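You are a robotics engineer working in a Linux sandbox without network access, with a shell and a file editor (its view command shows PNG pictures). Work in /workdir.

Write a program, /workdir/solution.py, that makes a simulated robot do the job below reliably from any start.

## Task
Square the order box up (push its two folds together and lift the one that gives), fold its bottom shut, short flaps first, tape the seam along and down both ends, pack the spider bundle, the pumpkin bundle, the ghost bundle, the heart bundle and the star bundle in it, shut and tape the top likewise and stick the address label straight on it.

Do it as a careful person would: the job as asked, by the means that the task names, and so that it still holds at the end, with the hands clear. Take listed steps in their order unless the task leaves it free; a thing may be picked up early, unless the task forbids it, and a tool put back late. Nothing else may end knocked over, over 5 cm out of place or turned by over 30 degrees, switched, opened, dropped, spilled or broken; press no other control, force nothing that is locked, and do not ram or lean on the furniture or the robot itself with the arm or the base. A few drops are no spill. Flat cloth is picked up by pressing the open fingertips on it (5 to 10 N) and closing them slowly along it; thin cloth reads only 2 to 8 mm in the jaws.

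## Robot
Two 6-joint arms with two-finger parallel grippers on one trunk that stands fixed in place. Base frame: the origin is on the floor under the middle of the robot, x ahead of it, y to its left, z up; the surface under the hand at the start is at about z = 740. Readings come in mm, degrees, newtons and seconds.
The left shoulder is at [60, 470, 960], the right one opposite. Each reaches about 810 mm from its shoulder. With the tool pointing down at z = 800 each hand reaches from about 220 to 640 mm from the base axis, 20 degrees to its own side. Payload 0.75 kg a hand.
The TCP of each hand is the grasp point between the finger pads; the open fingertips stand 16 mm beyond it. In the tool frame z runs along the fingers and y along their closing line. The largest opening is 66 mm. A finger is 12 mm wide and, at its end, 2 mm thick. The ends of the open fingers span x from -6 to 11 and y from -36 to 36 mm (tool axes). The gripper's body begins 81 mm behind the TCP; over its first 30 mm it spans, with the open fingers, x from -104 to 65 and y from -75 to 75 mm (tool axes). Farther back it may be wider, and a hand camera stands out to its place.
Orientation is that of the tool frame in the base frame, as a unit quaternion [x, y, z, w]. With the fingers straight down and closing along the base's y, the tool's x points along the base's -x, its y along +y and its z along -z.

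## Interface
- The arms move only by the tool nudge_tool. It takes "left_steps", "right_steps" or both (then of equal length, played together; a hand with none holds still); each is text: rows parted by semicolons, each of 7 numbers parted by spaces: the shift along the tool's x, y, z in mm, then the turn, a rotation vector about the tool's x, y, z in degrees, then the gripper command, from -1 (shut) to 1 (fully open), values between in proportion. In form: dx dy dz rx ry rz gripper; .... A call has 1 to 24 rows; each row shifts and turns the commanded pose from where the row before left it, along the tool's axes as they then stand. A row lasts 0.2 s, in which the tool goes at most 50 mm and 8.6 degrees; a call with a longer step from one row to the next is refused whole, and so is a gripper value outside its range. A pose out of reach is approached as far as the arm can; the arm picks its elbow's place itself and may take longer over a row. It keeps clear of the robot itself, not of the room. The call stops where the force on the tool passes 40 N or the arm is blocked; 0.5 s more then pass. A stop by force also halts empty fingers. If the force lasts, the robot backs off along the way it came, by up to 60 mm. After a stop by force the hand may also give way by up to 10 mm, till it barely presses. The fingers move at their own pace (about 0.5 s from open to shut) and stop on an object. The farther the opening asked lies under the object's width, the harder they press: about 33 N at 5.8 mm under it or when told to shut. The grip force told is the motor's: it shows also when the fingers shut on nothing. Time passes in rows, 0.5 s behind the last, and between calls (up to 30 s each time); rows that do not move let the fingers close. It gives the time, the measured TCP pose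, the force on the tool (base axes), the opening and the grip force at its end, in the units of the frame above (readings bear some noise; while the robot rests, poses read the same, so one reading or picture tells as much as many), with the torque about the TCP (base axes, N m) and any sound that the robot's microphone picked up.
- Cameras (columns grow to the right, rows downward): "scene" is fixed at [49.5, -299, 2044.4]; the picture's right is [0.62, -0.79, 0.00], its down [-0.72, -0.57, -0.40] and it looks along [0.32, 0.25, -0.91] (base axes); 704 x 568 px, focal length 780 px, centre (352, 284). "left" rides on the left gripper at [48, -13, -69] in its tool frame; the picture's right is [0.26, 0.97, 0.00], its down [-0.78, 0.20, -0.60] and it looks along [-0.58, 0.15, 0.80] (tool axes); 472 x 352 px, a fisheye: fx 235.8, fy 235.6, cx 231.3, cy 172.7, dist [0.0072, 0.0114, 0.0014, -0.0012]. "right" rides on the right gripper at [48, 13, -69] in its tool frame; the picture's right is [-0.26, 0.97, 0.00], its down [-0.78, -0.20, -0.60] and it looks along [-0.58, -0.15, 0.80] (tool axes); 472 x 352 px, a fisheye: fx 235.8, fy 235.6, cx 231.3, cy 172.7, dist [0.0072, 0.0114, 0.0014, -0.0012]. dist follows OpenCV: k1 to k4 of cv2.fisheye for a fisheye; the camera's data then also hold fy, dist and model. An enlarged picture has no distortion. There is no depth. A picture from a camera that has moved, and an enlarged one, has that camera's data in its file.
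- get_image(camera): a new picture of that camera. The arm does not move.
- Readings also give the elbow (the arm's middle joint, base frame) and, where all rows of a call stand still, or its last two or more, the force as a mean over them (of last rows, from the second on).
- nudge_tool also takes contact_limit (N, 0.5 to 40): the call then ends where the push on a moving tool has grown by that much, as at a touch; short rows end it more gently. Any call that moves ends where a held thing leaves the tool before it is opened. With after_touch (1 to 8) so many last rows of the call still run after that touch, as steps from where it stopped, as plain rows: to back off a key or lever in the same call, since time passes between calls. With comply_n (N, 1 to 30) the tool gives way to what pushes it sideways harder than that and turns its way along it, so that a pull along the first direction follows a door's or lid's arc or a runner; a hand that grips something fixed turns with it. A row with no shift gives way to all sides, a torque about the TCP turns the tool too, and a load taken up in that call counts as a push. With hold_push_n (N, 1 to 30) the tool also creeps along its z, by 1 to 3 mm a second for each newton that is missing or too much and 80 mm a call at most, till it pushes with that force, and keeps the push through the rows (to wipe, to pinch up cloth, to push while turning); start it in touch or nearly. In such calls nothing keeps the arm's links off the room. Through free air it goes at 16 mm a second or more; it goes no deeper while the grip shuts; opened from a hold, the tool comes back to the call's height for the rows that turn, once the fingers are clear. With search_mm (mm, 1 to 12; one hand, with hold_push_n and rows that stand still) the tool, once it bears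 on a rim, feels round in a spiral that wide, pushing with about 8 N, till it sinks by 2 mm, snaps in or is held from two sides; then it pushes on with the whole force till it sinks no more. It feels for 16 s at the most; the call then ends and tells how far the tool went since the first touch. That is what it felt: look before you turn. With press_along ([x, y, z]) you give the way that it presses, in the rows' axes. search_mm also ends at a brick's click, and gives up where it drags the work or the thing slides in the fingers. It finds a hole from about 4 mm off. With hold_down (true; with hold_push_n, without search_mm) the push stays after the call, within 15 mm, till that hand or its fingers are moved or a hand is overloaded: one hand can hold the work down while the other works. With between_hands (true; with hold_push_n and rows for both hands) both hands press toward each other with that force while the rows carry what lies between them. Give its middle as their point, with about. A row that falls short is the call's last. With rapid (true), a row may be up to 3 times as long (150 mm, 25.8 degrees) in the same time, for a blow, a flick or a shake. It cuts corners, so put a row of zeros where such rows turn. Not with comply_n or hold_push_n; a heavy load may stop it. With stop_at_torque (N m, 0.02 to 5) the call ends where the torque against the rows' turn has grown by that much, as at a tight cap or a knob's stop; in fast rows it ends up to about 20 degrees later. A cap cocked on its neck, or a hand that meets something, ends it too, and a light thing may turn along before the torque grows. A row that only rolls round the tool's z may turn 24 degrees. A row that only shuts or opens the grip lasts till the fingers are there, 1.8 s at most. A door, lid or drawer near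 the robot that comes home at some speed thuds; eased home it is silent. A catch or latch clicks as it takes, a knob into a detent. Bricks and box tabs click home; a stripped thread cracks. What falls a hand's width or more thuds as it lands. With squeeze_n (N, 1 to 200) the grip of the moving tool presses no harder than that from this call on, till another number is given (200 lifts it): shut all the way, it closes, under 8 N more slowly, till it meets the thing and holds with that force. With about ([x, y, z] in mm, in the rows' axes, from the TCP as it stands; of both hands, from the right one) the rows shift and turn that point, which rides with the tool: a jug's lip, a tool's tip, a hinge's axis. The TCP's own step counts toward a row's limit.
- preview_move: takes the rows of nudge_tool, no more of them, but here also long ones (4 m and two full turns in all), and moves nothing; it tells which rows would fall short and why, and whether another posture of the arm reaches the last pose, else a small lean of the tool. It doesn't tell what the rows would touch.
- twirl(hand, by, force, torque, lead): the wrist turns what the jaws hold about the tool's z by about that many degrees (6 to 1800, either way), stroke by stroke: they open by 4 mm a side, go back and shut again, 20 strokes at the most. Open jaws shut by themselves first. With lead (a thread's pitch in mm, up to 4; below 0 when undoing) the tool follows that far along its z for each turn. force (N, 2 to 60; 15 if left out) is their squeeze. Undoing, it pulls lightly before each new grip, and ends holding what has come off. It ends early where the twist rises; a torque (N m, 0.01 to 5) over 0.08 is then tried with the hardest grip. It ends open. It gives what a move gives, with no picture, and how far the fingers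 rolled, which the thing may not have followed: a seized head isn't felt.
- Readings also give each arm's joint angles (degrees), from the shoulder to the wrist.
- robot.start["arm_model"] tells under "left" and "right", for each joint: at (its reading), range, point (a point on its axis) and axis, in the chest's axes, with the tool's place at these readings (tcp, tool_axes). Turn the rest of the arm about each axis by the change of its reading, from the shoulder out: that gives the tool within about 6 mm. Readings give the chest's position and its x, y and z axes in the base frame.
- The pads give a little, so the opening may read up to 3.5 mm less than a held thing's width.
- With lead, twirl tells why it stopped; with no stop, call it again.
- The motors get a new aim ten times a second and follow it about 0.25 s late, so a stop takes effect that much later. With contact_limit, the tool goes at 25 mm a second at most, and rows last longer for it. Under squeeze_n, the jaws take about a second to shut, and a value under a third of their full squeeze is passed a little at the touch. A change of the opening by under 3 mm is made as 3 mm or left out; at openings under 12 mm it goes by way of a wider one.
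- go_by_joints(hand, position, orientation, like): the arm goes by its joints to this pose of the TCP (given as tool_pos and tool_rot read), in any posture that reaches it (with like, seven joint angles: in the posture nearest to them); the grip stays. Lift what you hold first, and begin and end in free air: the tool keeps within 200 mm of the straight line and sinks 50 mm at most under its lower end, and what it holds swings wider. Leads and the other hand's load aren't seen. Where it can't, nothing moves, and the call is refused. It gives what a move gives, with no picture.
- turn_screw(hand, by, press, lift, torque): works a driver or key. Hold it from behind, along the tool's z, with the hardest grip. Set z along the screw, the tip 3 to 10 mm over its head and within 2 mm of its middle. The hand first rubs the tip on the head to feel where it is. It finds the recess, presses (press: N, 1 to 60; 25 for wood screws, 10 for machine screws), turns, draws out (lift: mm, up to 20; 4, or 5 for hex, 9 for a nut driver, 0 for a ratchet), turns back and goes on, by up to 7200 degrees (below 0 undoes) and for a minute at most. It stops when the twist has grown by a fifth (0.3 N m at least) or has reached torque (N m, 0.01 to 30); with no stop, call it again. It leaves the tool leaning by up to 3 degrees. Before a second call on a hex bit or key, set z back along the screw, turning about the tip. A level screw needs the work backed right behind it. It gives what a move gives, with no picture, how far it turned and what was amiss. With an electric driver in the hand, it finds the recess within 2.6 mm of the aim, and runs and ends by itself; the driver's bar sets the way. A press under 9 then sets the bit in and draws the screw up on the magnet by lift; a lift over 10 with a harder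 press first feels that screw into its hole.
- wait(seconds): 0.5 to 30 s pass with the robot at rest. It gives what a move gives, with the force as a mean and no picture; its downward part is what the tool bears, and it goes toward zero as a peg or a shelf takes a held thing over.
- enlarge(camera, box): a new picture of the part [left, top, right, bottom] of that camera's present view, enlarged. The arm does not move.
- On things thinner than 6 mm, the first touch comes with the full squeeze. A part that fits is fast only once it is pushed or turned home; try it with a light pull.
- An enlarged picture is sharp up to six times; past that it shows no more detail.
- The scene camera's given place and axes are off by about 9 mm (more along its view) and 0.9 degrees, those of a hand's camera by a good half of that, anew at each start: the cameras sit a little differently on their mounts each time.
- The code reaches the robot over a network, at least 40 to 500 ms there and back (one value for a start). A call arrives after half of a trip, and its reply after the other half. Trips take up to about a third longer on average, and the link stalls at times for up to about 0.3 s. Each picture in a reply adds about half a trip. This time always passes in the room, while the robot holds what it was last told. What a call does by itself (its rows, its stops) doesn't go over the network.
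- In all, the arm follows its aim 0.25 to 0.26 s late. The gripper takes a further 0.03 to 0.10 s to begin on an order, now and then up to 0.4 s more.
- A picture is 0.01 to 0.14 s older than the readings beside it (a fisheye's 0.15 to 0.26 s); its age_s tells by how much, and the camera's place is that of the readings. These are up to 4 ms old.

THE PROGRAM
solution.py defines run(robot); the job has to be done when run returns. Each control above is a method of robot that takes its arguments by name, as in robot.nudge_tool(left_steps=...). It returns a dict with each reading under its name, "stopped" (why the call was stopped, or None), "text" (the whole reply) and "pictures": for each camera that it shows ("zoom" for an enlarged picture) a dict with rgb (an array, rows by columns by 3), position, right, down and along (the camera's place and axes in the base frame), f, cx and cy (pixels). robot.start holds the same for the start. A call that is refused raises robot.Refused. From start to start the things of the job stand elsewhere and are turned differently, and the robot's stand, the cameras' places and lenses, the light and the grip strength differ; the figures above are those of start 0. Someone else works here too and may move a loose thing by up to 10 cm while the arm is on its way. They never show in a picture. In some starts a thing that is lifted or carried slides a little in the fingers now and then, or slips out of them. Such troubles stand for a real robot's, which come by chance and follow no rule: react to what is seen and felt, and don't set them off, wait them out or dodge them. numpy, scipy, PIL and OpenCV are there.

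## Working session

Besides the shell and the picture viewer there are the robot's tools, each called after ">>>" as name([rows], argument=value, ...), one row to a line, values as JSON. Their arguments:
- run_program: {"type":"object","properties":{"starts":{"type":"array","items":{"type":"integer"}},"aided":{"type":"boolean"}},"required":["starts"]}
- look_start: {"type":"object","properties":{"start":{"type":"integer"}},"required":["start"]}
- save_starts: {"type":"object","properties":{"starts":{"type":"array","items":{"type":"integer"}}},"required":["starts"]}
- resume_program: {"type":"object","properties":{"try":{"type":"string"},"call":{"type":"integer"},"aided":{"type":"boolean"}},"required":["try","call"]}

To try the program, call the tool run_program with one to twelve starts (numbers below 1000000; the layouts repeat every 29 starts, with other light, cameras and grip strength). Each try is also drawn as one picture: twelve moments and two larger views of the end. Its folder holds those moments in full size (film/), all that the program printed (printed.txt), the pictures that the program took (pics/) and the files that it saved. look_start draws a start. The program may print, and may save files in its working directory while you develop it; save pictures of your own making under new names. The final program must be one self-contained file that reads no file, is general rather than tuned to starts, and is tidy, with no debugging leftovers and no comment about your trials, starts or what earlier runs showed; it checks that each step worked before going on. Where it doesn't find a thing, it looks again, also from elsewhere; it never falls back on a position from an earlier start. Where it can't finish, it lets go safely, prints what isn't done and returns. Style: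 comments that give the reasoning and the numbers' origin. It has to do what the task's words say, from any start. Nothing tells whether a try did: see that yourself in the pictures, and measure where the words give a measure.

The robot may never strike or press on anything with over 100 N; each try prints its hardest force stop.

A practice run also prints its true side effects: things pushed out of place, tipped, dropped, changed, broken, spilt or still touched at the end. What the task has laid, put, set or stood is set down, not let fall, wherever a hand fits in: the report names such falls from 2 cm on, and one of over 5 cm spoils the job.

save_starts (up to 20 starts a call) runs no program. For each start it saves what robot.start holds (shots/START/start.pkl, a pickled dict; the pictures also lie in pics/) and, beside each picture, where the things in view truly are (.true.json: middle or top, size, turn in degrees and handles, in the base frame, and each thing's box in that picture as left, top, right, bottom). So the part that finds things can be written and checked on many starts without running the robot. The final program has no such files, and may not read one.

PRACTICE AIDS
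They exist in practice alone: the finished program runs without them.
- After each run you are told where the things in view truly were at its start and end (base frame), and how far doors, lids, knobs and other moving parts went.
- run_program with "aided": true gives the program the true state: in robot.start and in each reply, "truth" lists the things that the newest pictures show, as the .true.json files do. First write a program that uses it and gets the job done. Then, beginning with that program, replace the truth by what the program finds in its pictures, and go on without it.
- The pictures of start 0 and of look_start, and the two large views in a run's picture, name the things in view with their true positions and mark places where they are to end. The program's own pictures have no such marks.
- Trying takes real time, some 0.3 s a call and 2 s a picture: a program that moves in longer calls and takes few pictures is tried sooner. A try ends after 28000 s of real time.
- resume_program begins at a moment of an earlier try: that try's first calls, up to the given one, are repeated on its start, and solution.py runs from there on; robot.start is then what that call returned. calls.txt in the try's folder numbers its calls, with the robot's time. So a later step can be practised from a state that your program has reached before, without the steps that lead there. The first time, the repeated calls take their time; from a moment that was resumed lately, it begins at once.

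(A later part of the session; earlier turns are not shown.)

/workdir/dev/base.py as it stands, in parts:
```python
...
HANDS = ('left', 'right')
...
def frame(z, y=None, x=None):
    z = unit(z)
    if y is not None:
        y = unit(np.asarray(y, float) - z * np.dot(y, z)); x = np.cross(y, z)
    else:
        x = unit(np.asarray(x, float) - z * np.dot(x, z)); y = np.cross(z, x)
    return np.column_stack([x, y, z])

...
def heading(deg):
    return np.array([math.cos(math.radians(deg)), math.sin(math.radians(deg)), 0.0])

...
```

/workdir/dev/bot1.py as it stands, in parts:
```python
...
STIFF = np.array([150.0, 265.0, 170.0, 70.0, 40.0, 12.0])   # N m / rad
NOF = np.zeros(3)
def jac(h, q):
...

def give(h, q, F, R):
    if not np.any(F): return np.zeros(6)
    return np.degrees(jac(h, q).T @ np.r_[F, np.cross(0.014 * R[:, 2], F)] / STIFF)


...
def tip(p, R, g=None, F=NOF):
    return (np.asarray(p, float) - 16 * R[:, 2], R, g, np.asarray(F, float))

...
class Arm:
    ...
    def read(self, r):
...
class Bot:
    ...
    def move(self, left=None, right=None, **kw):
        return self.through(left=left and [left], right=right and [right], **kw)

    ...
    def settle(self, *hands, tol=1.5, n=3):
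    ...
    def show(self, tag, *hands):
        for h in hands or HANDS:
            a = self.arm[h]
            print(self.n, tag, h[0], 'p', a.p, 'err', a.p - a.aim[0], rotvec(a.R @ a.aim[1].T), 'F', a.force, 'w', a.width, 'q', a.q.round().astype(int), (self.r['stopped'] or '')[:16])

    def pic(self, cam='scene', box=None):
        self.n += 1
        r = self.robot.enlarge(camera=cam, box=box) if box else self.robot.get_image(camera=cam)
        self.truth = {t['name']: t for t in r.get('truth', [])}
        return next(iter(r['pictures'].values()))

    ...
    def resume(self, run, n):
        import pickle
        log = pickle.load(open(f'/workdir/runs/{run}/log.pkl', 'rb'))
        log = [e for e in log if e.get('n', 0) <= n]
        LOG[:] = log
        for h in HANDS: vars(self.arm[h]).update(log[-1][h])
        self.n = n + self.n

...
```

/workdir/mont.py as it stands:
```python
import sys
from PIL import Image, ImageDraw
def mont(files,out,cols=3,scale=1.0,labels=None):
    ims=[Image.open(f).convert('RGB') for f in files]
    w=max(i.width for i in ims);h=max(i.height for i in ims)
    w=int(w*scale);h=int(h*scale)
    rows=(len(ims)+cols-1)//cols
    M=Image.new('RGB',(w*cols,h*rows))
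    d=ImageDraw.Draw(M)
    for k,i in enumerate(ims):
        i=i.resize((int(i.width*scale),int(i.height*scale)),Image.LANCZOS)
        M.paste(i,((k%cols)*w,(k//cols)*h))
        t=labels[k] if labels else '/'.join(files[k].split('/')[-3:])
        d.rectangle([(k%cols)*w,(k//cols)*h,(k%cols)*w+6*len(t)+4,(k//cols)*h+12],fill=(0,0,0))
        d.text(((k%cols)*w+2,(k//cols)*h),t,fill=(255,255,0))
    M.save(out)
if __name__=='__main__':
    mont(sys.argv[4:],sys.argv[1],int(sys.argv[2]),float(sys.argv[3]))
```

>>> run_program(starts=[2], aided=true)

```text
start 2: the program ran to its end; ended at 41 s after 22 calls; force stops 0; side effects: tape gun is still touched; picture: runs/014_start2/film.png
truly, at the start (base frame, mm): order box middle [449.0, -92.0, 742.0], turned -102.0 degrees; spider bundle middle [346.0, 327.0, 769.0], turned 8.0 degrees; order box inside top [410.0, -84.0, 818.0], turned -102.0 degrees; pumpkin bundle middle [311.0, 230.0, 769.0], turned 8.0 degrees; ghost bundle middle [404.0, 242.0, 769.0], turned 8.0 degrees; heart bundle middle [323.0, 136.0, 769.0], turned 8.0 degrees; star bundle middle [417.0, 148.0, 769.0], turned 8.0 degrees; address label middle [649.0, -312.0, 815.0], turned -86.0 degrees; order picking board middle [358.0, 233.0, 747.0], turned 8.0 degrees; order box front bottom flap middle [367.0, -75.0, 742.0], turned to 0.0 degrees (shut 90.0, open 0.0); order box left bottom flap middle [377.0, -42.0, 748.0], turned to 0.0 degrees (shut 90.0, open 0.0); order box back bottom flap middle [336.0, -222.0, 751.0], turned to 0.0 degrees (shut 90.0, open 0.0); order box left wall middle [456.0, -58.0, 748.0], turned to 2.0 degrees (shut 90.0, open 0.0); dust cap middle [535.0, 360.0, 760.0], turned -90.0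 degrees; order box back wall middle [418.0, -239.0, 751.0], turned to 178.0 degrees (shut 90.0, open 0.0); spacer ring middle [535.0, 430.0, 764.0], turned -90.0 degrees
truly, at the end (base frame, mm): order box middle [449.0, -92.0, 742.0], turned -102.0 degrees; spider bundle middle [346.0, 327.0, 769.0], turned 8.0 degrees; order box inside top [410.0, -84.0, 818.0], turned -102.0 degrees; pumpkin bundle middle [311.0, 230.0, 769.0], turned 8.0 degrees; ghost bundle middle [404.0, 242.0, 769.0], turned 8.0 degrees; heart bundle middle [323.0, 136.0, 769.0], turned 8.0 degrees; star bundle middle [417.0, 148.0, 769.0], turned 8.0 degrees; address label middle [649.0, -312.0, 815.0], turned -86.0 degrees; red tape gun middle [487.0, -198.0, 1015.0], turned -13.0 degrees; order box left bottom flap middle [377.0, -42.0, 748.0], turned to 0.0 degrees (shut 90.0, open 0.0); order box left wall middle [456.0, -58.0, 748.0], turned to 2.0 degrees (shut 90.0, open 0.0); order box front bottom flap middle [367.0, -75.0, 742.0], turned to 0.0 degrees (shut 90.0, open 0.0); order box left top flap middle [534.0, -74.0, 748.0], turned to 0.0 degrees (shut 90.0, open 0.0); order picking board middle [358.0, 233.0, 747.0], turned 8.0 degrees; order box front top flap middle [531.0, -109.0, 742.0], turned to 0.0 degrees (shut 90.0, open 0.0); order leaflet middle [722.0, 24.0, 873.0], turned -99.0 degrees
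truly, parts that move: order box front bottom flap turns from 90 (shut) to 0 (open) degrees: 0 at the start, 0 to 0 on the way, 0 at the end; order box left bottom flap turns from 90 (shut) to 0 (open) degrees: 0 at the start, 0 to 0 on the way, 0 at the end; order box back bottom flap turns from 90 (shut) to 0 (open) degrees: 0 at the start, 0 to 0 on the way, 0 at the end; order box left wall turns from 90 (shut) to 0 (open) degrees: 2 at the start, 2 to 2 on the way, 2 at the end; order box back wall turns from 90 (shut) to 0 (open) degrees: 178 at the start, 178 to 178 on the way, 178 at the end; order box back top flap turns from 90 (shut) to 0 (open) degrees: 0 at the start, 0 to 0 on the way, 0 at the end; order box right bottom flap turns from 90 (shut) to 0 (open) degrees: -0 at the start, -0 to -0 on the way, -0 at the end; order box right wall turns from 90 (shut) to 0 (open) degrees: 2 at the start, 2 to 2 on the way, 2 at the end
   gun  [438.0, -473.0, 769.0] [[349.0, -506.0, 769.0]] yaw 10.0 tilt 0 [740.0, 798.0] in tool: c [-110.4   -6.1  230.6] h [-21.4 -39.1 230.6]
5 above r p [ 386.7 -499.6  870.2] err [ 0.3 -0.2  1.2] [-0.1 -0.1  0.1] F [-1.  -0.1 -3.1] w 53.0 q [ -5   6 122   0  52 165] 
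7 down r p [ 380.5 -501.2  760.9] err [-0.  -0.8 -0.1] [ 0.  -0.1  0.3] F [1.3 0.2 1.6] w 53.0 q [ -6  22 127   0  31 164] 
9 shut r p [ 380.2 -501.3  759.8] err [-0.3 -0.9 -1.2] [ 0.  -0.1  0.2] F [ 2.2 -0.7  6. ] w 21.6 q [ -6  22 127   0  31 164] 
25.0
   gun  [438.0, -473.0, 769.0] [[349.0, -507.0, 769.0]] yaw 10.0 tilt 0 [740.0, 798.0] in tool: c [ 61.9 -17.6  -9.1] h [-31.7   0.1  -9.3]
11 lift r p [ 386.3 -497.2  866.1] err [-0.1  2.2 -2.9] [ 0.4  0.3 -0.4] F [ 1.6 -0.2 -7.1] w 21.6 q [ -5   6 122   1  52 165] 
   gun  [443.0, -467.0, 841.0] [[368.0, -500.0, 889.0]] yaw 11.0 tilt 31 [736.0, 947.0] in tool: c [ 61.  -20.1  25.1] h [-18.6  -0.5 -22.8]
13 lift r p [ 386.2 -497.1  987.2] err [-0.2  2.3 -1.8] [ 0.4  0.5 -0.2] F [-0.2  1.3 -7.6] w 21.6 q [ -5  -4 109   0  76 165] 
   gun  [436.0, -467.0, 946.0] [[380.0, -498.0, 1016.0]] yaw 14.0 tilt 49 [808.0, 1084.0] in tool: c [ 54.5 -20.9  41. ] h [ -6.5  -0.4 -28.8]
18 ready r p [ 451.9 -169.7 1070.5] err [ 0.3  0.8 -0.8] [0.1 0.1 0. ] F [-0.8 -0.4 -6.9] w 21.6 q [ 34  -1 103  18  32 -51] 
   gun  [486.0, -198.0, 1012.0] [[441.0, -184.0, 1095.0]] yaw -14.0 tilt 93 [846.0, 1179.0] in tool: c [ 57.2 -20.4  41.2] h [ -4.8  -4.7 -29.6]
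   gun  [486.0, -198.0, 1013.0] [[441.0, -184.0, 1095.0]] yaw -14.0 tilt 93 [846.0, 1179.0] in tool: c [ 56.5 -20.7  40.6] h [ -4.8  -4.7 -29.6]
   gun  [487.0, -198.0, 1015.0] [[442.0, -184.0, 1097.0]] yaw -13.0 tilt 93 [848.0, 1182.0] in tool: c [ 57.4 -20.4  40.7] h [ -4.2  -4.6 -29.4]
```

```bash
cd /workdir && python3 mont.py v/a.png 3 1.0 $(ls runs/014_start2/pics/0*.png | grep -v 000_ | tail -4) $(ls runs/014_start2/film/*.png | tail -5 | sed -n '1p;5p')
```

```text
(no output)
```

View /workdir/v/a.png

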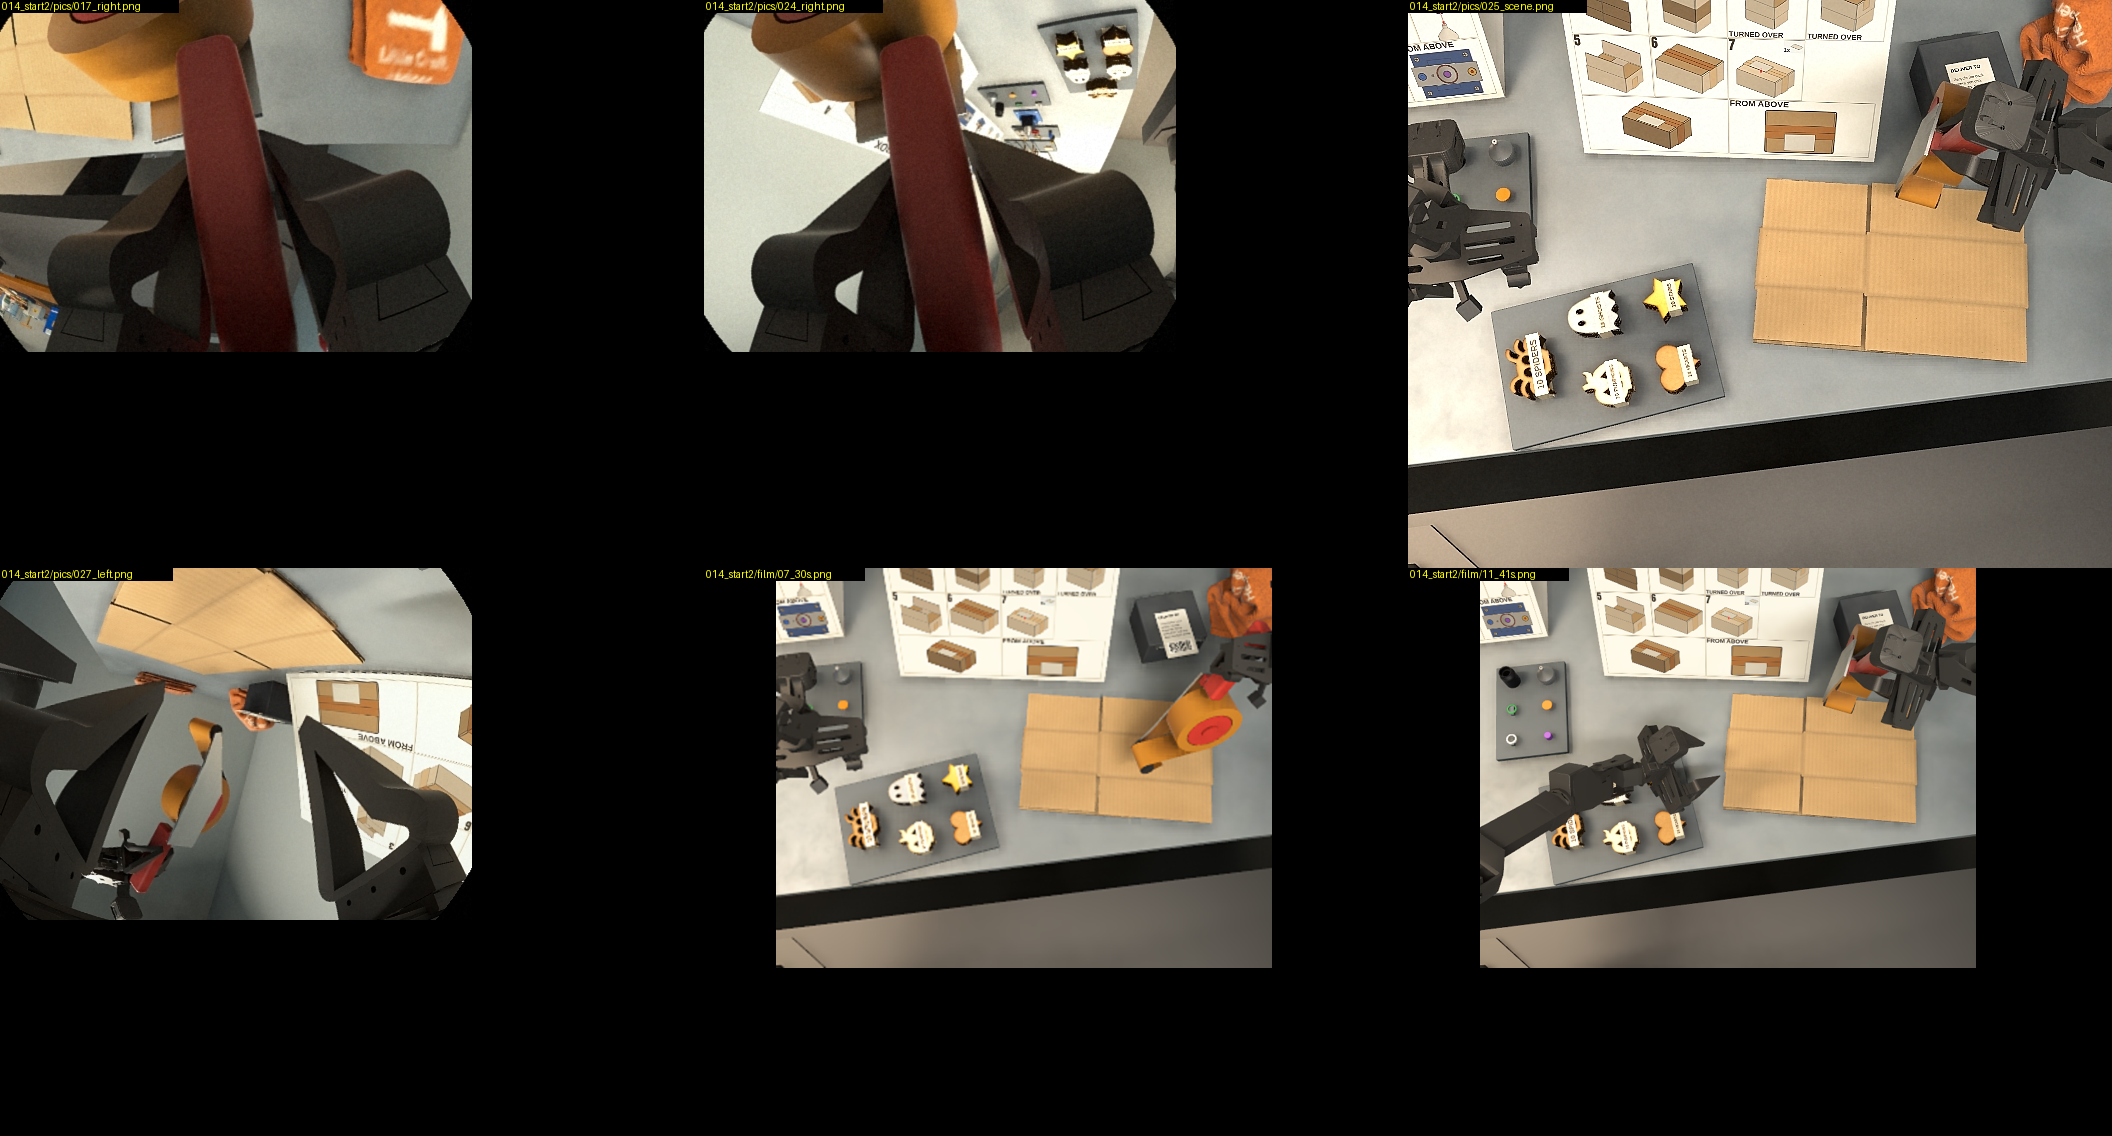

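```bash
cd /workdir
cat > dev/gun.py <<'EOF'
def gun(b,tag=''):
    t=b.truth.get('red tape gun')
    if t:
        c,h=np.array(t['centre']),np.array(t['handles'][0])
        print('   gun',tag,t['centre'],t['handles'],'yaw',t['yaw'],'tilt',t['tilt'],t['foot_top_z'],'in tool: c-h',b.R.R.T@(c-h),'h',b.R.R.T@(h-b.R.p))
    for n,x in b.truth.items():
        if 'tape' in n and n!='red tape gun': print('   ',x)
    return t
def gunpose(roller,t,al,tau=49,F=NOF):
    a=math.radians(al); gx=-Z*math.cos(a)-t*math.sin(a); gy=-t*math.cos(a)+Z*math.sin(a); gz=np.cross(gx,gy)
    T=math.radians(tau); tz=math.sin(T)*gx-math.cos(T)*gz
    R=frame(tz,y=-gy)
    return roller-235*gx+33.5*gy-R@np.array([-5,-2,-29.]), R, None, F
EOF
cat > dev/g2.py <<'EOF'
def main(robot):
    b=Bot(robot); b.resume('014_start2',22)
    t=heading(155)
    RL=frame([0.1,-1,-1.2],x=-Z)
    b.move(left=tip([440,-45,790],RL)); b.move(left=tip([440,-45,749],RL),step=10); b.move(left=tip([440,-45,749],RL,F=-15*Z),free=False); b.show('hold','left')
    s=np.array([500,-195,751+12.0])
    def look(tag):
        b.show(tag,'right'); print('     T',b.R.torque*100); b.pic('left',[130,60,330,260]); gun(b); b.pic('scene',[420,130,660,320]); 
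    b.move(right=gunpose(s+20*Z,t,35)); b.settle('right'); look('above')
    b.move(right=gunpose(s,t,35),step=5,free=False); look('touch')
    b.move(right=gunpose(s,t,35,F=-10*Z),free=False); look('press')
    b.move(right=gunpose(s+40*t,t,35,F=-10*Z),step=8,free=False); look('40')
    b.move(right=gunpose(s+100*t,t,35,F=-10*Z),step=8,free=False); look('100')
    b.move(right=gunpose(s+110*t+30*Z,t,35),step=8,free=False); look('lift')
EOF
cat dev/base.py dev/bot1.py dev/gun.py dev/g2.py > solution.py
```

```text
(no output)
```

>>> resume_program(try="014_start2", call=22, aided=true)

```text
start 2: the program ran to its end; ended at 61 s after 21 calls; force stops 0; side effects: order carton left is still touched; order carton left bottom is still touched; tape gun is still touched; picture: runs/015_start2/film.png
truly, at the start (base frame, mm): order box middle [449.0, -92.0, 742.0], turned -102.0 degrees; spider bundle middle [346.0, 327.0, 769.0], turned 8.0 degrees; order box inside top [410.0, -84.0, 818.0], turned -102.0 degrees; pumpkin bundle middle [311.0, 230.0, 769.0], turned 8.0 degrees; ghost bundle middle [404.0, 242.0, 769.0], turned 8.0 degrees; heart bundle middle [323.0, 136.0, 769.0], turned 8.0 degrees; star bundle middle [417.0, 148.0, 769.0], turned 8.0 degrees; address label middle [649.0, -312.0, 815.0], turned -86.0 degrees; order picking board middle [358.0, 233.0, 747.0], turned 8.0 degrees; order box front bottom flap middle [367.0, -75.0, 742.0], turned to 0.0 degrees (shut 90.0, open 0.0); order box left bottom flap middle [377.0, -42.0, 748.0], turned to 0.0 degrees (shut 90.0, open 0.0); order box back bottom flap middle [336.0, -222.0, 751.0], turned to 0.0 degrees (shut 90.0, open 0.0); order box left wall middle [456.0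, -58.0, 748.0], turned to 2.0 degrees (shut 90.0, open 0.0); dust cap middle [535.0, 360.0, 760.0], turned -90.0 degrees; order box back wall middle [418.0, -239.0, 751.0], turned to 178.0 degrees (shut 90.0, open 0.0); spacer ring middle [535.0, 430.0, 764.0], turned -90.0 degrees
truly, at the end (base frame, mm): order box middle [451.0, -96.0, 742.0], turned -102.0 degrees; spider bundle middle [346.0, 327.0, 769.0], turned 8.0 degrees; order box inside top [412.0, -88.0, 818.0], turned -102.0 degrees; pumpkin bundle middle [311.0, 230.0, 769.0], turned 8.0 degrees; ghost bundle middle [404.0, 242.0, 769.0], turned 8.0 degrees; heart bundle middle [323.0, 136.0, 769.0], turned 8.0 degrees; star bundle middle [417.0, 148.0, 769.0], turned 8.0 degrees; address label middle [649.0, -312.0, 815.0], turned -86.0 degrees; order box left wall middle [458.0, -62.0, 748.0], turned to 2.0 degrees (shut 90.0, open 0.0); order box left bottom flap middle [380.0, -46.0, 748.0], turned to 0.2 degrees (shut 90.0, open 0.0); order box front bottom flap middle [369.0, -79.0, 742.0], turned to 0.1 degrees (shut 90.0, open 0.0); red tape gun middle [366.0, -138.0, 936.0], turned -28.0 degrees; order box left top flap middle [536.0, -78.0, 748.0], turned to 0.0 degrees (shut 90.0, open 0.0); order box front top flap middle [533.0, -113.0, 742.0], turned to 0.0 degrees (shut 90.0, open 0.0); order box back wall middle [421.0, -243.0, 751.0], turned to 178.0 degrees (shut 90.0, open 0.0); order box back bottom flap middle [339.0, -226.0, 751.0], turned to 0.0 degrees (shut 90.0, open 0.0)
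truly, parts that move: order box front bottom flap turns from 90 (shut) to 0 (open) degrees: 0 at the start, 0 to 0.1 on the way, 0.1 at the end; order box left bottom flap turns from 90 (shut) to 0 (open) degrees: 0 at the start, 0 to 0.3 on the way, 0.2 at the end; order box back bottom flap turns from 90 (shut) to 0 (open) degrees: 0 at the start, 0 to 0 on the way, 0 at the end; order box left wall turns from 90 (shut) to 0 (open) degrees: 2 at the start, 2 to 2 on the way, 2 at the end; order box back wall turns from 90 (shut) to 0 (open) degrees: 178 at the start, 178 to 178 on the way, 178 at the end; order box back top flap turns from 90 (shut) to 0 (open) degrees: 0 at the start, 0 to 0 on the way, 0 at the end; order box front top flap turns from 90 (shut) to 0 (open) degrees: 0 at the start, 0 to 0 on the way, 0 at the end; order box left top flap turns from 90 (shut) to 0 (open) degrees: 0 at the start, 0 to 0 on the way, 0 at the end
25 hold l p [441.2 -39.2 769.6] err [ 2.2 -4.4  8.3] [-1.3 -0.   0.3] F [ 3.6 -5.2 22.3] w 66.0 q [ 46  54  70  50  32 -76] 
26 above r p [ 420.7 -140.4  973.2] err [-0.1  0.8  0.2] [ 0.9  0.6 -0.3] F [ 0.2 -0.1 -2.8] w 21.6 q [ 47   4 118 -59  14  22] 
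     T [12. 23. -8.]
   gun  [466.0, -185.0, 925.0] [[407.0, -155.0, 994.0]] yaw -28.0 tilt 89 [762.0, 1088.0] in tool: c-h [ 63.8 -16.1  69.4] h [  0.6  -6.7 -28.1]
29 touch r p [ 419.5 -139.6  955.3] err [-1.3  1.6  2.3] [ 0.2 -0.4  0.5] F [-0.4 -0.1 -0.5] w 21.6 q [ 48   6 120 -76  13  38] 
     T [  4.   9. -16.]
   gun  [467.0, -185.0, 909.0] [[407.0, -154.0, 976.0]] yaw -27.0 tilt 89 [747.0, 1071.0] in tool: c-h [ 64.3 -16.4  68.2] h [  0.5  -7.6 -27.1]
32 press r p [ 415.7 -140.9  947.2] err [-5.1  0.3 -5.8] [-2.1 -0.6  2. ] F [-0.1  0.   6.9] w 22.0 q [ 48   6 120 -76  13  36] 
     T [-22. -61.   6.]
   gun  [465.0, -188.0, 906.0] [[401.0, -154.0, 967.0]] yaw -29.0 tilt 86 [746.0, 1066.0] in tool: c-h [ 63.8 -21.8  66.5] h [  0.4  -4.7 -27.5]
35 40 r p [ 379.9 -127.1  945.5] err [-4.6 -2.8 -7.5] [-2.6 -0.6  1.8] F [4.5 2.8 0.1] w 22.0 q [ 54   5 123 -78  18  43] 
     T [-17. -49.  16.]
   gun  [430.0, -175.0, 906.0] [[365.0, -140.0, 966.0]] yaw -30.0 tilt 86 [746.0, 1065.0] in tool: c-h [ 63.8 -23.1  66.7] h [  0.1  -4.9 -28. ]
38 100 r p [ 326.  -101.9  946.3] err [-4.1 -2.9 -6.7] [-2.1 -0.6  1.7] F [2.5 3.5 1.6] w 22.0 q [ 65   4 124 -77  26  49] 
     T [-22. -53.  16.]
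   gun  [377.0, -150.0, 906.0] [[312.0, -115.0, 966.0]] yaw -30.0 tilt 86 [746.0, 1065.0] in tool: c-h [ 63.9 -23.5  66.4] h [  0.6  -5.2 -27. ]
41 lift r p [318.7 -92.6 982.5] err [-2.4  2.1 -0.5] [0.1 0.1 0.1] F [ 0.1  1.7 -7.1] w 21.6 q [ 67   0 120 -66  30  40] 
     T [16. 22. -1.]
   gun  [366.0, -138.0, 936.0] [[306.0, -107.0, 1003.0]] yaw -28.0 tilt 88 [773.0, 1098.0] in tool: c-h [ 63.5 -17.   68.7] h [  0.8  -7.3 -27.1]
```

```bash
cd /workdir && python3 mont.py v/a.png 4 0.75 $(ls runs/015_start2/pics/0*zoom.png)
```

```text
(no output)
```

View /workdir/v/a.png

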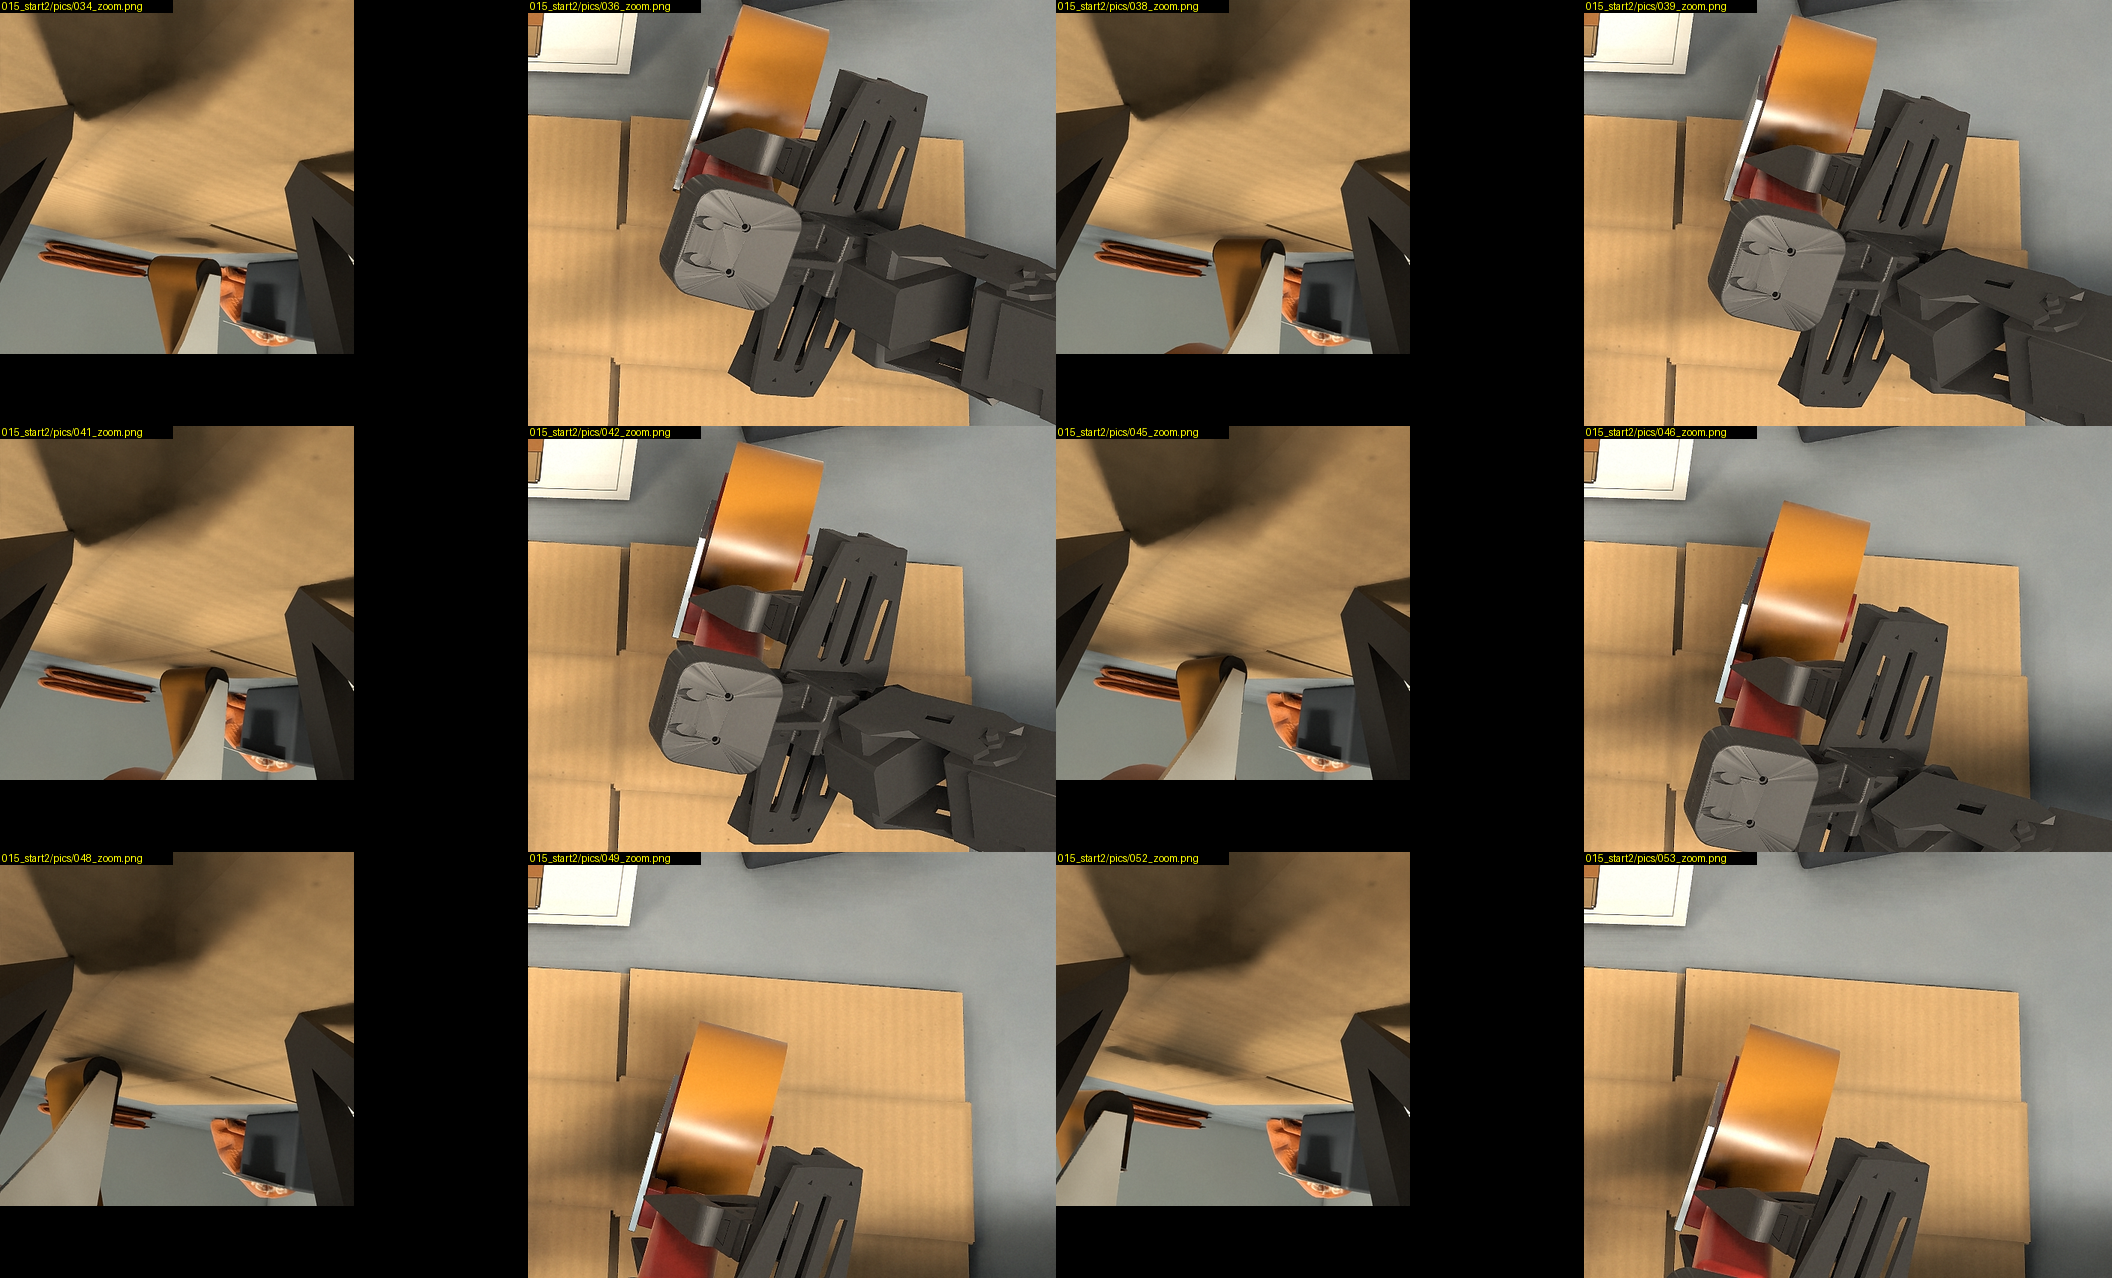

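```bash
cd /workdir && python3 - <<'EOF'
s=open('dev/bot1.py').read()
s=s.replace("""def give(h, q, F, R):
    if not np.any(F): return np.zeros(6)
    return np.degrees(jac(h, q).T @ np.r_[F, np.cross(0.014 * R[:, 2], F)] / STIFF)""","""POINT = {h: np.array([0, 0, 14.0]) for h in HANDS}
def give(h, q, F, R):
    if not np.any(F): return np.zeros(6)
    return np.degrees(jac(h, q).T @ np.r_[F, np.cross(R @ POINT[h] / 1000, F)] / STIFF)""")
open('dev/bot1.py','w').write(s)
s=open('dev/gun.py').read()
s=s.replace("tau=49","tau=47.5").replace("[-5,-2,-29.]","[0,-6,-28.]")
open('dev/gun.py','w').write(s)
EOF
cat > dev/g2.py <<'EOF'
def main(robot):
    b=Bot(robot); b.resume('015_start2',41)
    POINT['right']=np.array([159,27,145.])
    t=heading(155)
    s=np.array([470,-160,751+12.0])
    def look(tag):
        b.show(tag,'right'); print('     T',b.R.torque*100); b.pic('left',[130,110,290,270]); gun(b)
    b.move(right=gunpose(s+20*Z,t,8)); b.settle('right'); look('above')
    b.move(right=gunpose(s,t,8),step=5,free=False); look('touch')
    b.move(right=gunpose(s,t,8,F=-10*Z),free=False); look('press')
    b.move(right=gunpose(s,t,8,F=-20*Z),free=False,hold=5); look('press')
    b.move(right=gunpose(s+40*t,t,8,F=-20*Z),step=8,free=False); look('40')
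    b.move(right=gunpose(s+100*t,t,8,F=-20*Z),step=8,free=False); look('100')
    b.move(right=gunpose(s+110*t+30*Z,t,8),step=8,free=False); look('lift')
    b.pic('scene')
EOF
cat dev/base.py dev/bot1.py dev/gun.py dev/g2.py > solution.py; tail -3 runs/015_start2/calls.txt | cut -c1-200
```

```text
41 60.2 s nudge_tool
42 60.5 s enlarge
43 60.9 s enlarge
```

>>> resume_program(try="015_start2", call=41, aided=true)

```text
start 2: the program ran to its end; ended at 80 s after 18 calls; force stops 0; side effects: order carton left is still touched; order carton left bottom is still touched; tape gun is still touched; picture: runs/016_start2/film.png
truly, at the start (base frame, mm): order box middle [449.0, -92.0, 742.0], turned -102.0 degrees; spider bundle middle [346.0, 327.0, 769.0], turned 8.0 degrees; order box inside top [410.0, -84.0, 818.0], turned -102.0 degrees; pumpkin bundle middle [311.0, 230.0, 769.0], turned 8.0 degrees; ghost bundle middle [404.0, 242.0, 769.0], turned 8.0 degrees; heart bundle middle [323.0, 136.0, 769.0], turned 8.0 degrees; star bundle middle [417.0, 148.0, 769.0], turned 8.0 degrees; address label middle [649.0, -312.0, 815.0], turned -86.0 degrees; order picking board middle [358.0, 233.0, 747.0], turned 8.0 degrees; order box front bottom flap middle [367.0, -75.0, 742.0], turned to 0.0 degrees (shut 90.0, open 0.0); order box left bottom flap middle [377.0, -42.0, 748.0], turned to 0.0 degrees (shut 90.0, open 0.0); order box back bottom flap middle [336.0, -222.0, 751.0], turned to 0.0 degrees (shut 90.0, open 0.0); order box left wall middle [456.0, -58.0, 748.0], turned to 2.0 degrees (shut 90.0, open 0.0); dust cap middle [535.0, 360.0, 760.0], turned -90.0 degrees; order box back wall middle [418.0, -239.0, 751.0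], turned to 178.0 degrees (shut 90.0, open 0.0); spacer ring middle [535.0, 430.0, 764.0], turned -90.0 degrees
truly, at the end (base frame, mm): order box middle [451.0, -96.0, 742.0], turned -102.0 degrees; spider bundle middle [346.0, 327.0, 769.0], turned 8.0 degrees; order box inside top [412.0, -88.0, 818.0], turned -102.0 degrees; pumpkin bundle middle [311.0, 230.0, 769.0], turned 8.0 degrees; ghost bundle middle [404.0, 242.0, 769.0], turned 8.0 degrees; heart bundle middle [323.0, 136.0, 769.0], turned 8.0 degrees; star bundle middle [417.0, 148.0, 769.0], turned 8.0 degrees; address label middle [649.0, -312.0, 815.0], turned -86.0 degrees; order box left wall middle [458.0, -62.0, 748.0], turned to 2.0 degrees (shut 90.0, open 0.0); order box left bottom flap middle [380.0, -45.0, 748.0], turned to 0.2 degrees (shut 90.0, open 0.0); order box front bottom flap middle [369.0, -79.0, 742.0], turned to 0.1 degrees (shut 90.0, open 0.0); red tape gun middle [395.0, -125.0, 946.0], turned -28.0 degrees; order box left top flap middle [536.0, -78.0, 748.0], turned to 0.0 degrees (shut 90.0, open 0.0); order box front top flap middle [533.0, -113.0, 742.0], turned to 0.0 degrees (shut 90.0, open 0.0); order box back wall middle [421.0, -243.0, 751.0], turned to 178.0 degrees (shut 90.0, open 0.0); order box back bottom flap middle [339.0, -226.0, 750.0], turned to 0.4 degrees (shut 90.0, open 0.0)
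truly, parts that move: order box front bottom flap turns from 90 (shut) to 0 (open) degrees: 0 at the start, 0 to 0.1 on the way, 0.1 at the end; order box left bottom flap turns from 90 (shut) to 0 (open) degrees: 0 at the start, 0 to 0.3 on the way, 0.2 at the end; order box back bottom flap turns from 90 (shut) to 0 (open) degrees: 0 at the start, 0 to 0.4 on the way, 0.4 at the end; order box left wall turns from 90 (shut) to 0 (open) degrees: 2 at the start, 2 to 2 on the way, 2 at the end; order box back wall turns from 90 (shut) to 0 (open) degrees: 178 at the start, 178 to 178 on the way, 178 at the end; order box left top flap turns from 90 (shut) to 0 (open) degrees: 0 at the start, 0 to 0 on the way, 0 at the end; order box front top flap turns from 90 (shut) to 0 (open) degrees: 0 at the start, 0 to 0 on the way, 0 at the end
45 above r p [ 474.6 -141.4  994.8] err [-1.   0.4 -4.3] [-0.2  0.3  0.1] F [ 4.8  3.5 -3.5] w 21.6 q [ 32  12  98  30  34 -55] 
     T [ 1. 15.  4.]
   gun  [495.0, -167.0, 931.0] [[469.0, -157.0, 1021.0]] yaw -16.0 tilt 91 [771.0, 1091.0] in tool: c-h [ 61.1 -15.3  70.1] h [ -5.1  -5.  -30.2]
47 touch r p [ 475.  -141.5  984.8] err [-0.6  0.3  5.7] [-0.1 -0.3  0.4] F [ 0.3  0.7 -1.4] w 21.6 q [ 32  12  99  32  32 -58] 
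     T [ 3. 17.  6.]
   gun  [496.0, -167.0, 921.0] [[469.0, -157.0, 1011.0]] yaw -14.0 tilt 91 [760.0, 1081.0] in tool: c-h [ 61.5 -15.5  70.1] h [ -5.2  -4.8 -30.2]
49 press r p [ 471.  -142.4  974.4] err [-4.6 -0.6 -4.7] [-0.6  0.7  0.8] F [ 4.8  1.8 11.3] w 21.6 q [ 32  13 100  33  32 -59] 
     T [-19.   9.   9.]
   gun  [491.0, -169.0, 911.0] [[465.0, -158.0, 1002.0]] yaw -23.0 tilt 90 [751.0, 1070.0] in tool: c-h [ 62.1 -15.9  70.5] h [ -5.7  -4.6 -31.4]
51 press r p [ 467.4 -144.4  973.6] err [-8.2 -2.6 -5.5] [-0.4  1.5  0.9] F [ 6.3  2.3 19.7] w 21.6 q [ 32  12 101  33  32 -60] 
     T [  6. -19.   0.]
   gun  [486.0, -171.0, 910.0] [[462.0, -160.0, 1001.0]] yaw -25.0 tilt 90 [751.0, 1069.0] in tool: c-h [ 62.2 -15.4  69.8] h [ -5.6  -4.7 -31.1]
53 40 r p [ 428.2 -132.4  974.3] err [-11.2  -7.5  -4.8] [-1.   2.3  0.6] F [ 5.1  1.1 13. ] w 21.6 q [ 37   8 106  29  30 -52] 
     T [0. 7. 2.]
   gun  [446.0, -160.0, 910.0] [[423.0, -148.0, 1001.0]] yaw -37.0 tilt 89 [751.0, 1069.0] in tool: c-h [ 61.9 -15.7  69.8] h [ -4.7  -4.6 -30.7]
55 100 r p [ 375.2 -109.4  973.9] err [-9.8 -9.9 -5.2] [-1.8  2.2  0.6] F [ 4.7  1.4 13.6] w 21.6 q [ 46   4 111  19  26 -37] 
     T [-19.  13.   2.]
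   gun  [392.0, -139.0, 909.0] [[371.0, -125.0, 1001.0]] yaw -52.0 tilt 87 [750.0, 1069.0] in tool: c-h [ 63.8 -13.9  69.6] h [ -4.9  -5.7 -30.6]
57 lift r p [ 375.6  -97.1 1010.6] err [-0.3 -1.8  1.5] [-0.   0.1 -0.3] F [ 0.7  0.2 -7.3] w 21.6 q [ 47   2 108  13  28 -30] 
     T [ 7. 11.  0.]
   gun  [395.0, -125.0, 945.0] [[370.0, -113.0, 1036.0]] yaw -28.0 tilt 90 [786.0, 1105.0] in tool: c-h [ 63.5 -15.   69.2] h [ -4.4  -5.2 -29.7]
```

```bash
cd /workdir && python3 mont.py v/a.png 4 0.9 $(ls runs/016_start2/pics/0*.png)
```

```text
(no output)
```

View /workdir/v/a.png

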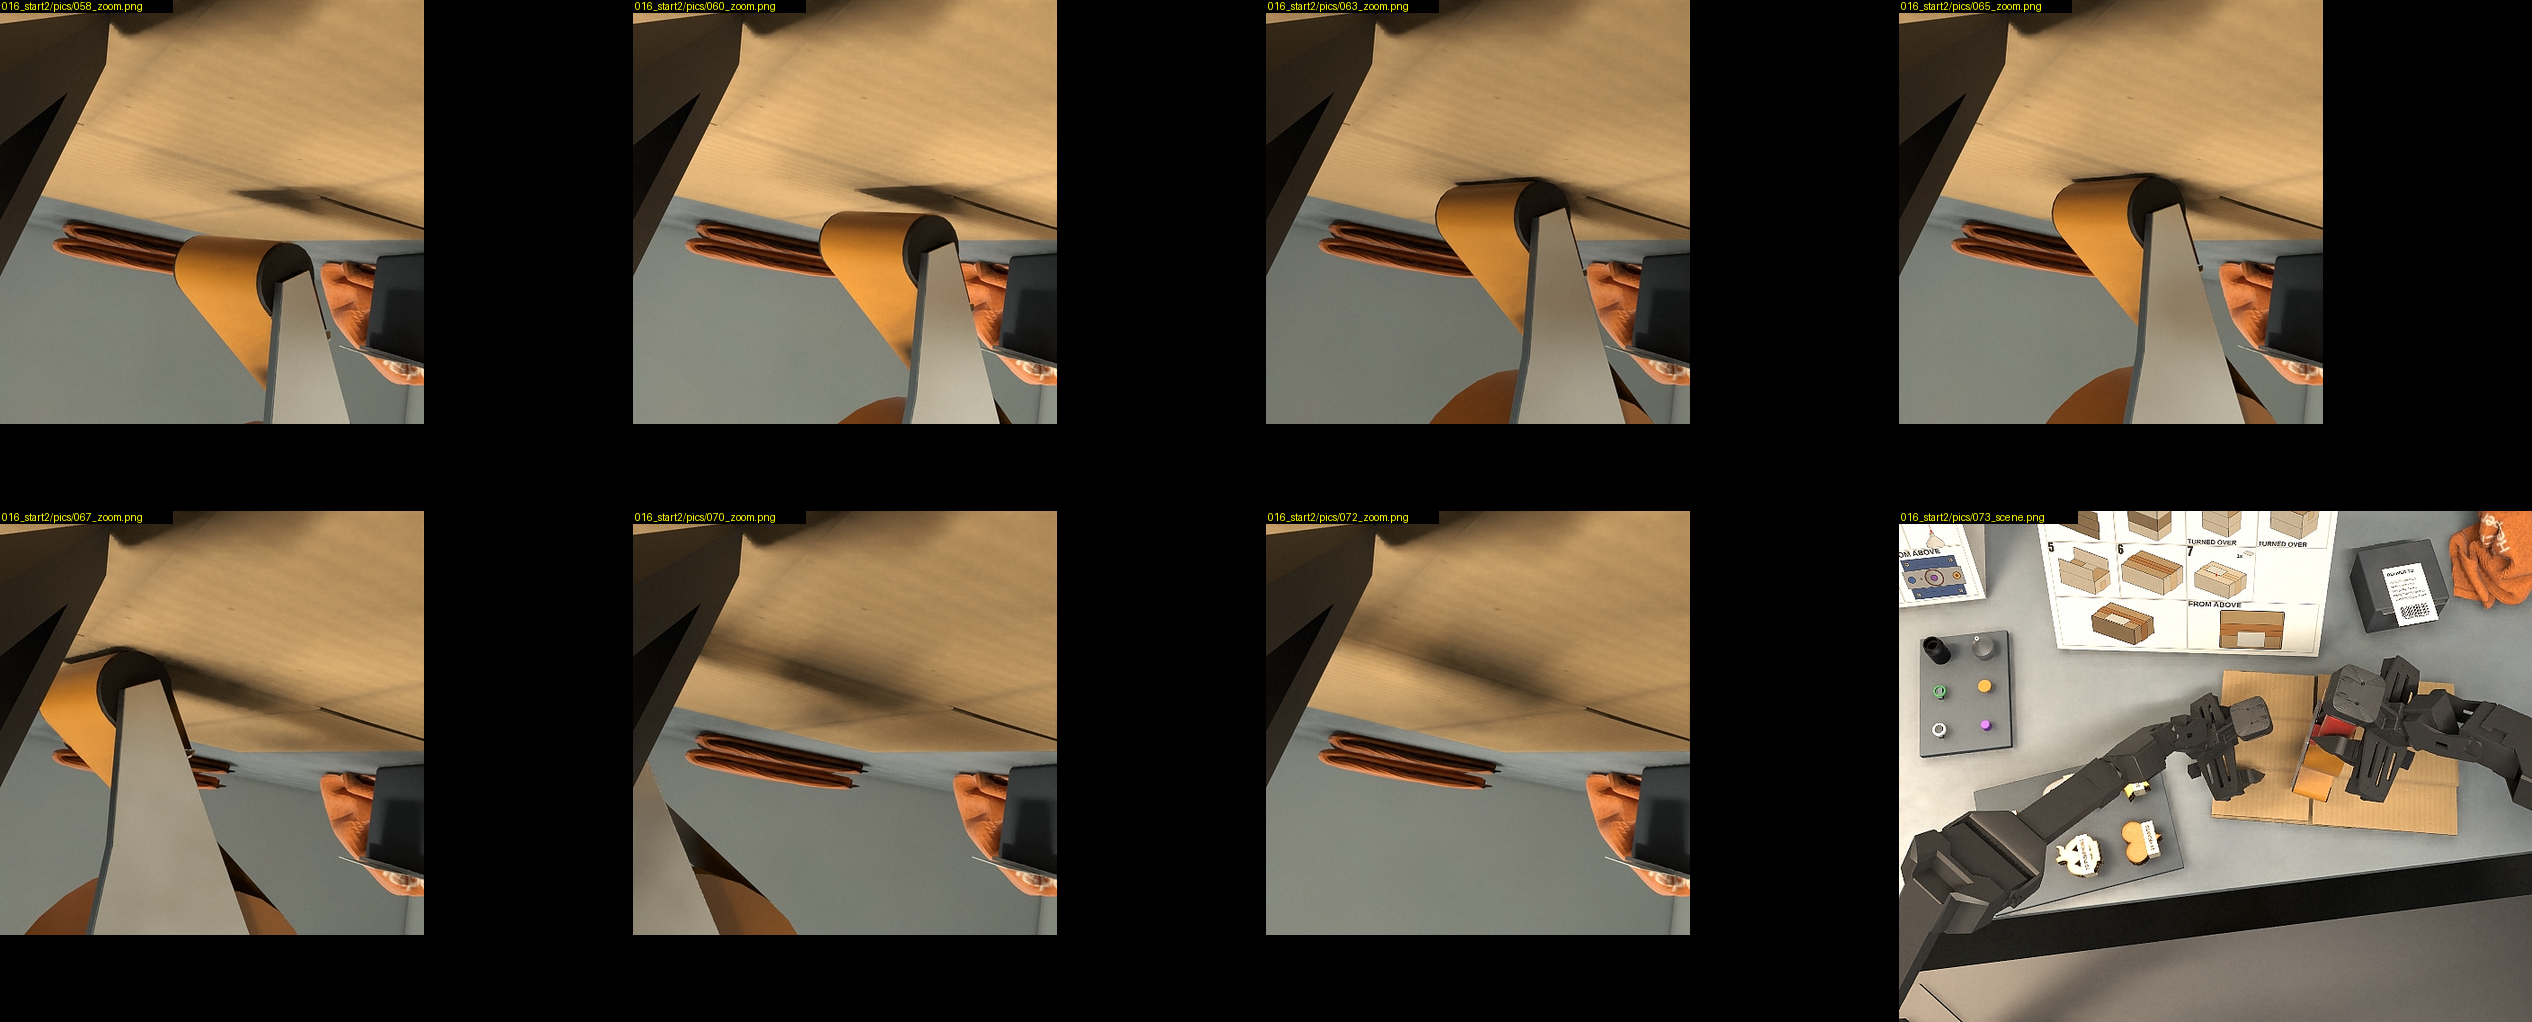

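```bash
cd /workdir && cat > dev/g2.py <<'EOF'
def main(robot):
    b=Bot(robot); b.resume('016_start2',57)
    POINT['right']=np.array([159,27,145.])
    t=heading(168)
    RL=frame([0.0,-1,-1.0],x=-Z)
    b.move(left=tip([440,0,790],RL)); b.move(left=tip([440,-2,752],RL,F=-10*Z),step=10,free=False)
    s=np.array([480,-66,750+12.0])
    def look(tag):
        b.show(tag,'right'); print('     T',b.R.torque*100); b.pic('left'); gun(b)
    b.move(right=gunpose(s+20*Z,t,8)); b.settle('right'); look('above')
    b.move(right=gunpose(s,t,8,F=-18*Z),free=False,hold=5); look('press')
    b.move(right=gunpose(s+40*t,t,8,F=-18*Z),step=8,free=False); look('40')
    b.move(right=gunpose(s+100*t,t,8,F=-18*Z),step=8,free=False); look('100')
    b.move(right=gunpose(s+110*t+30*Z,t,8),step=8,free=False); look('lift')
    b.pic('scene')
EOF
cat dev/base.py dev/bot1.py dev/gun.py dev/g2.py > solution.py
```

```text
(no output)
```

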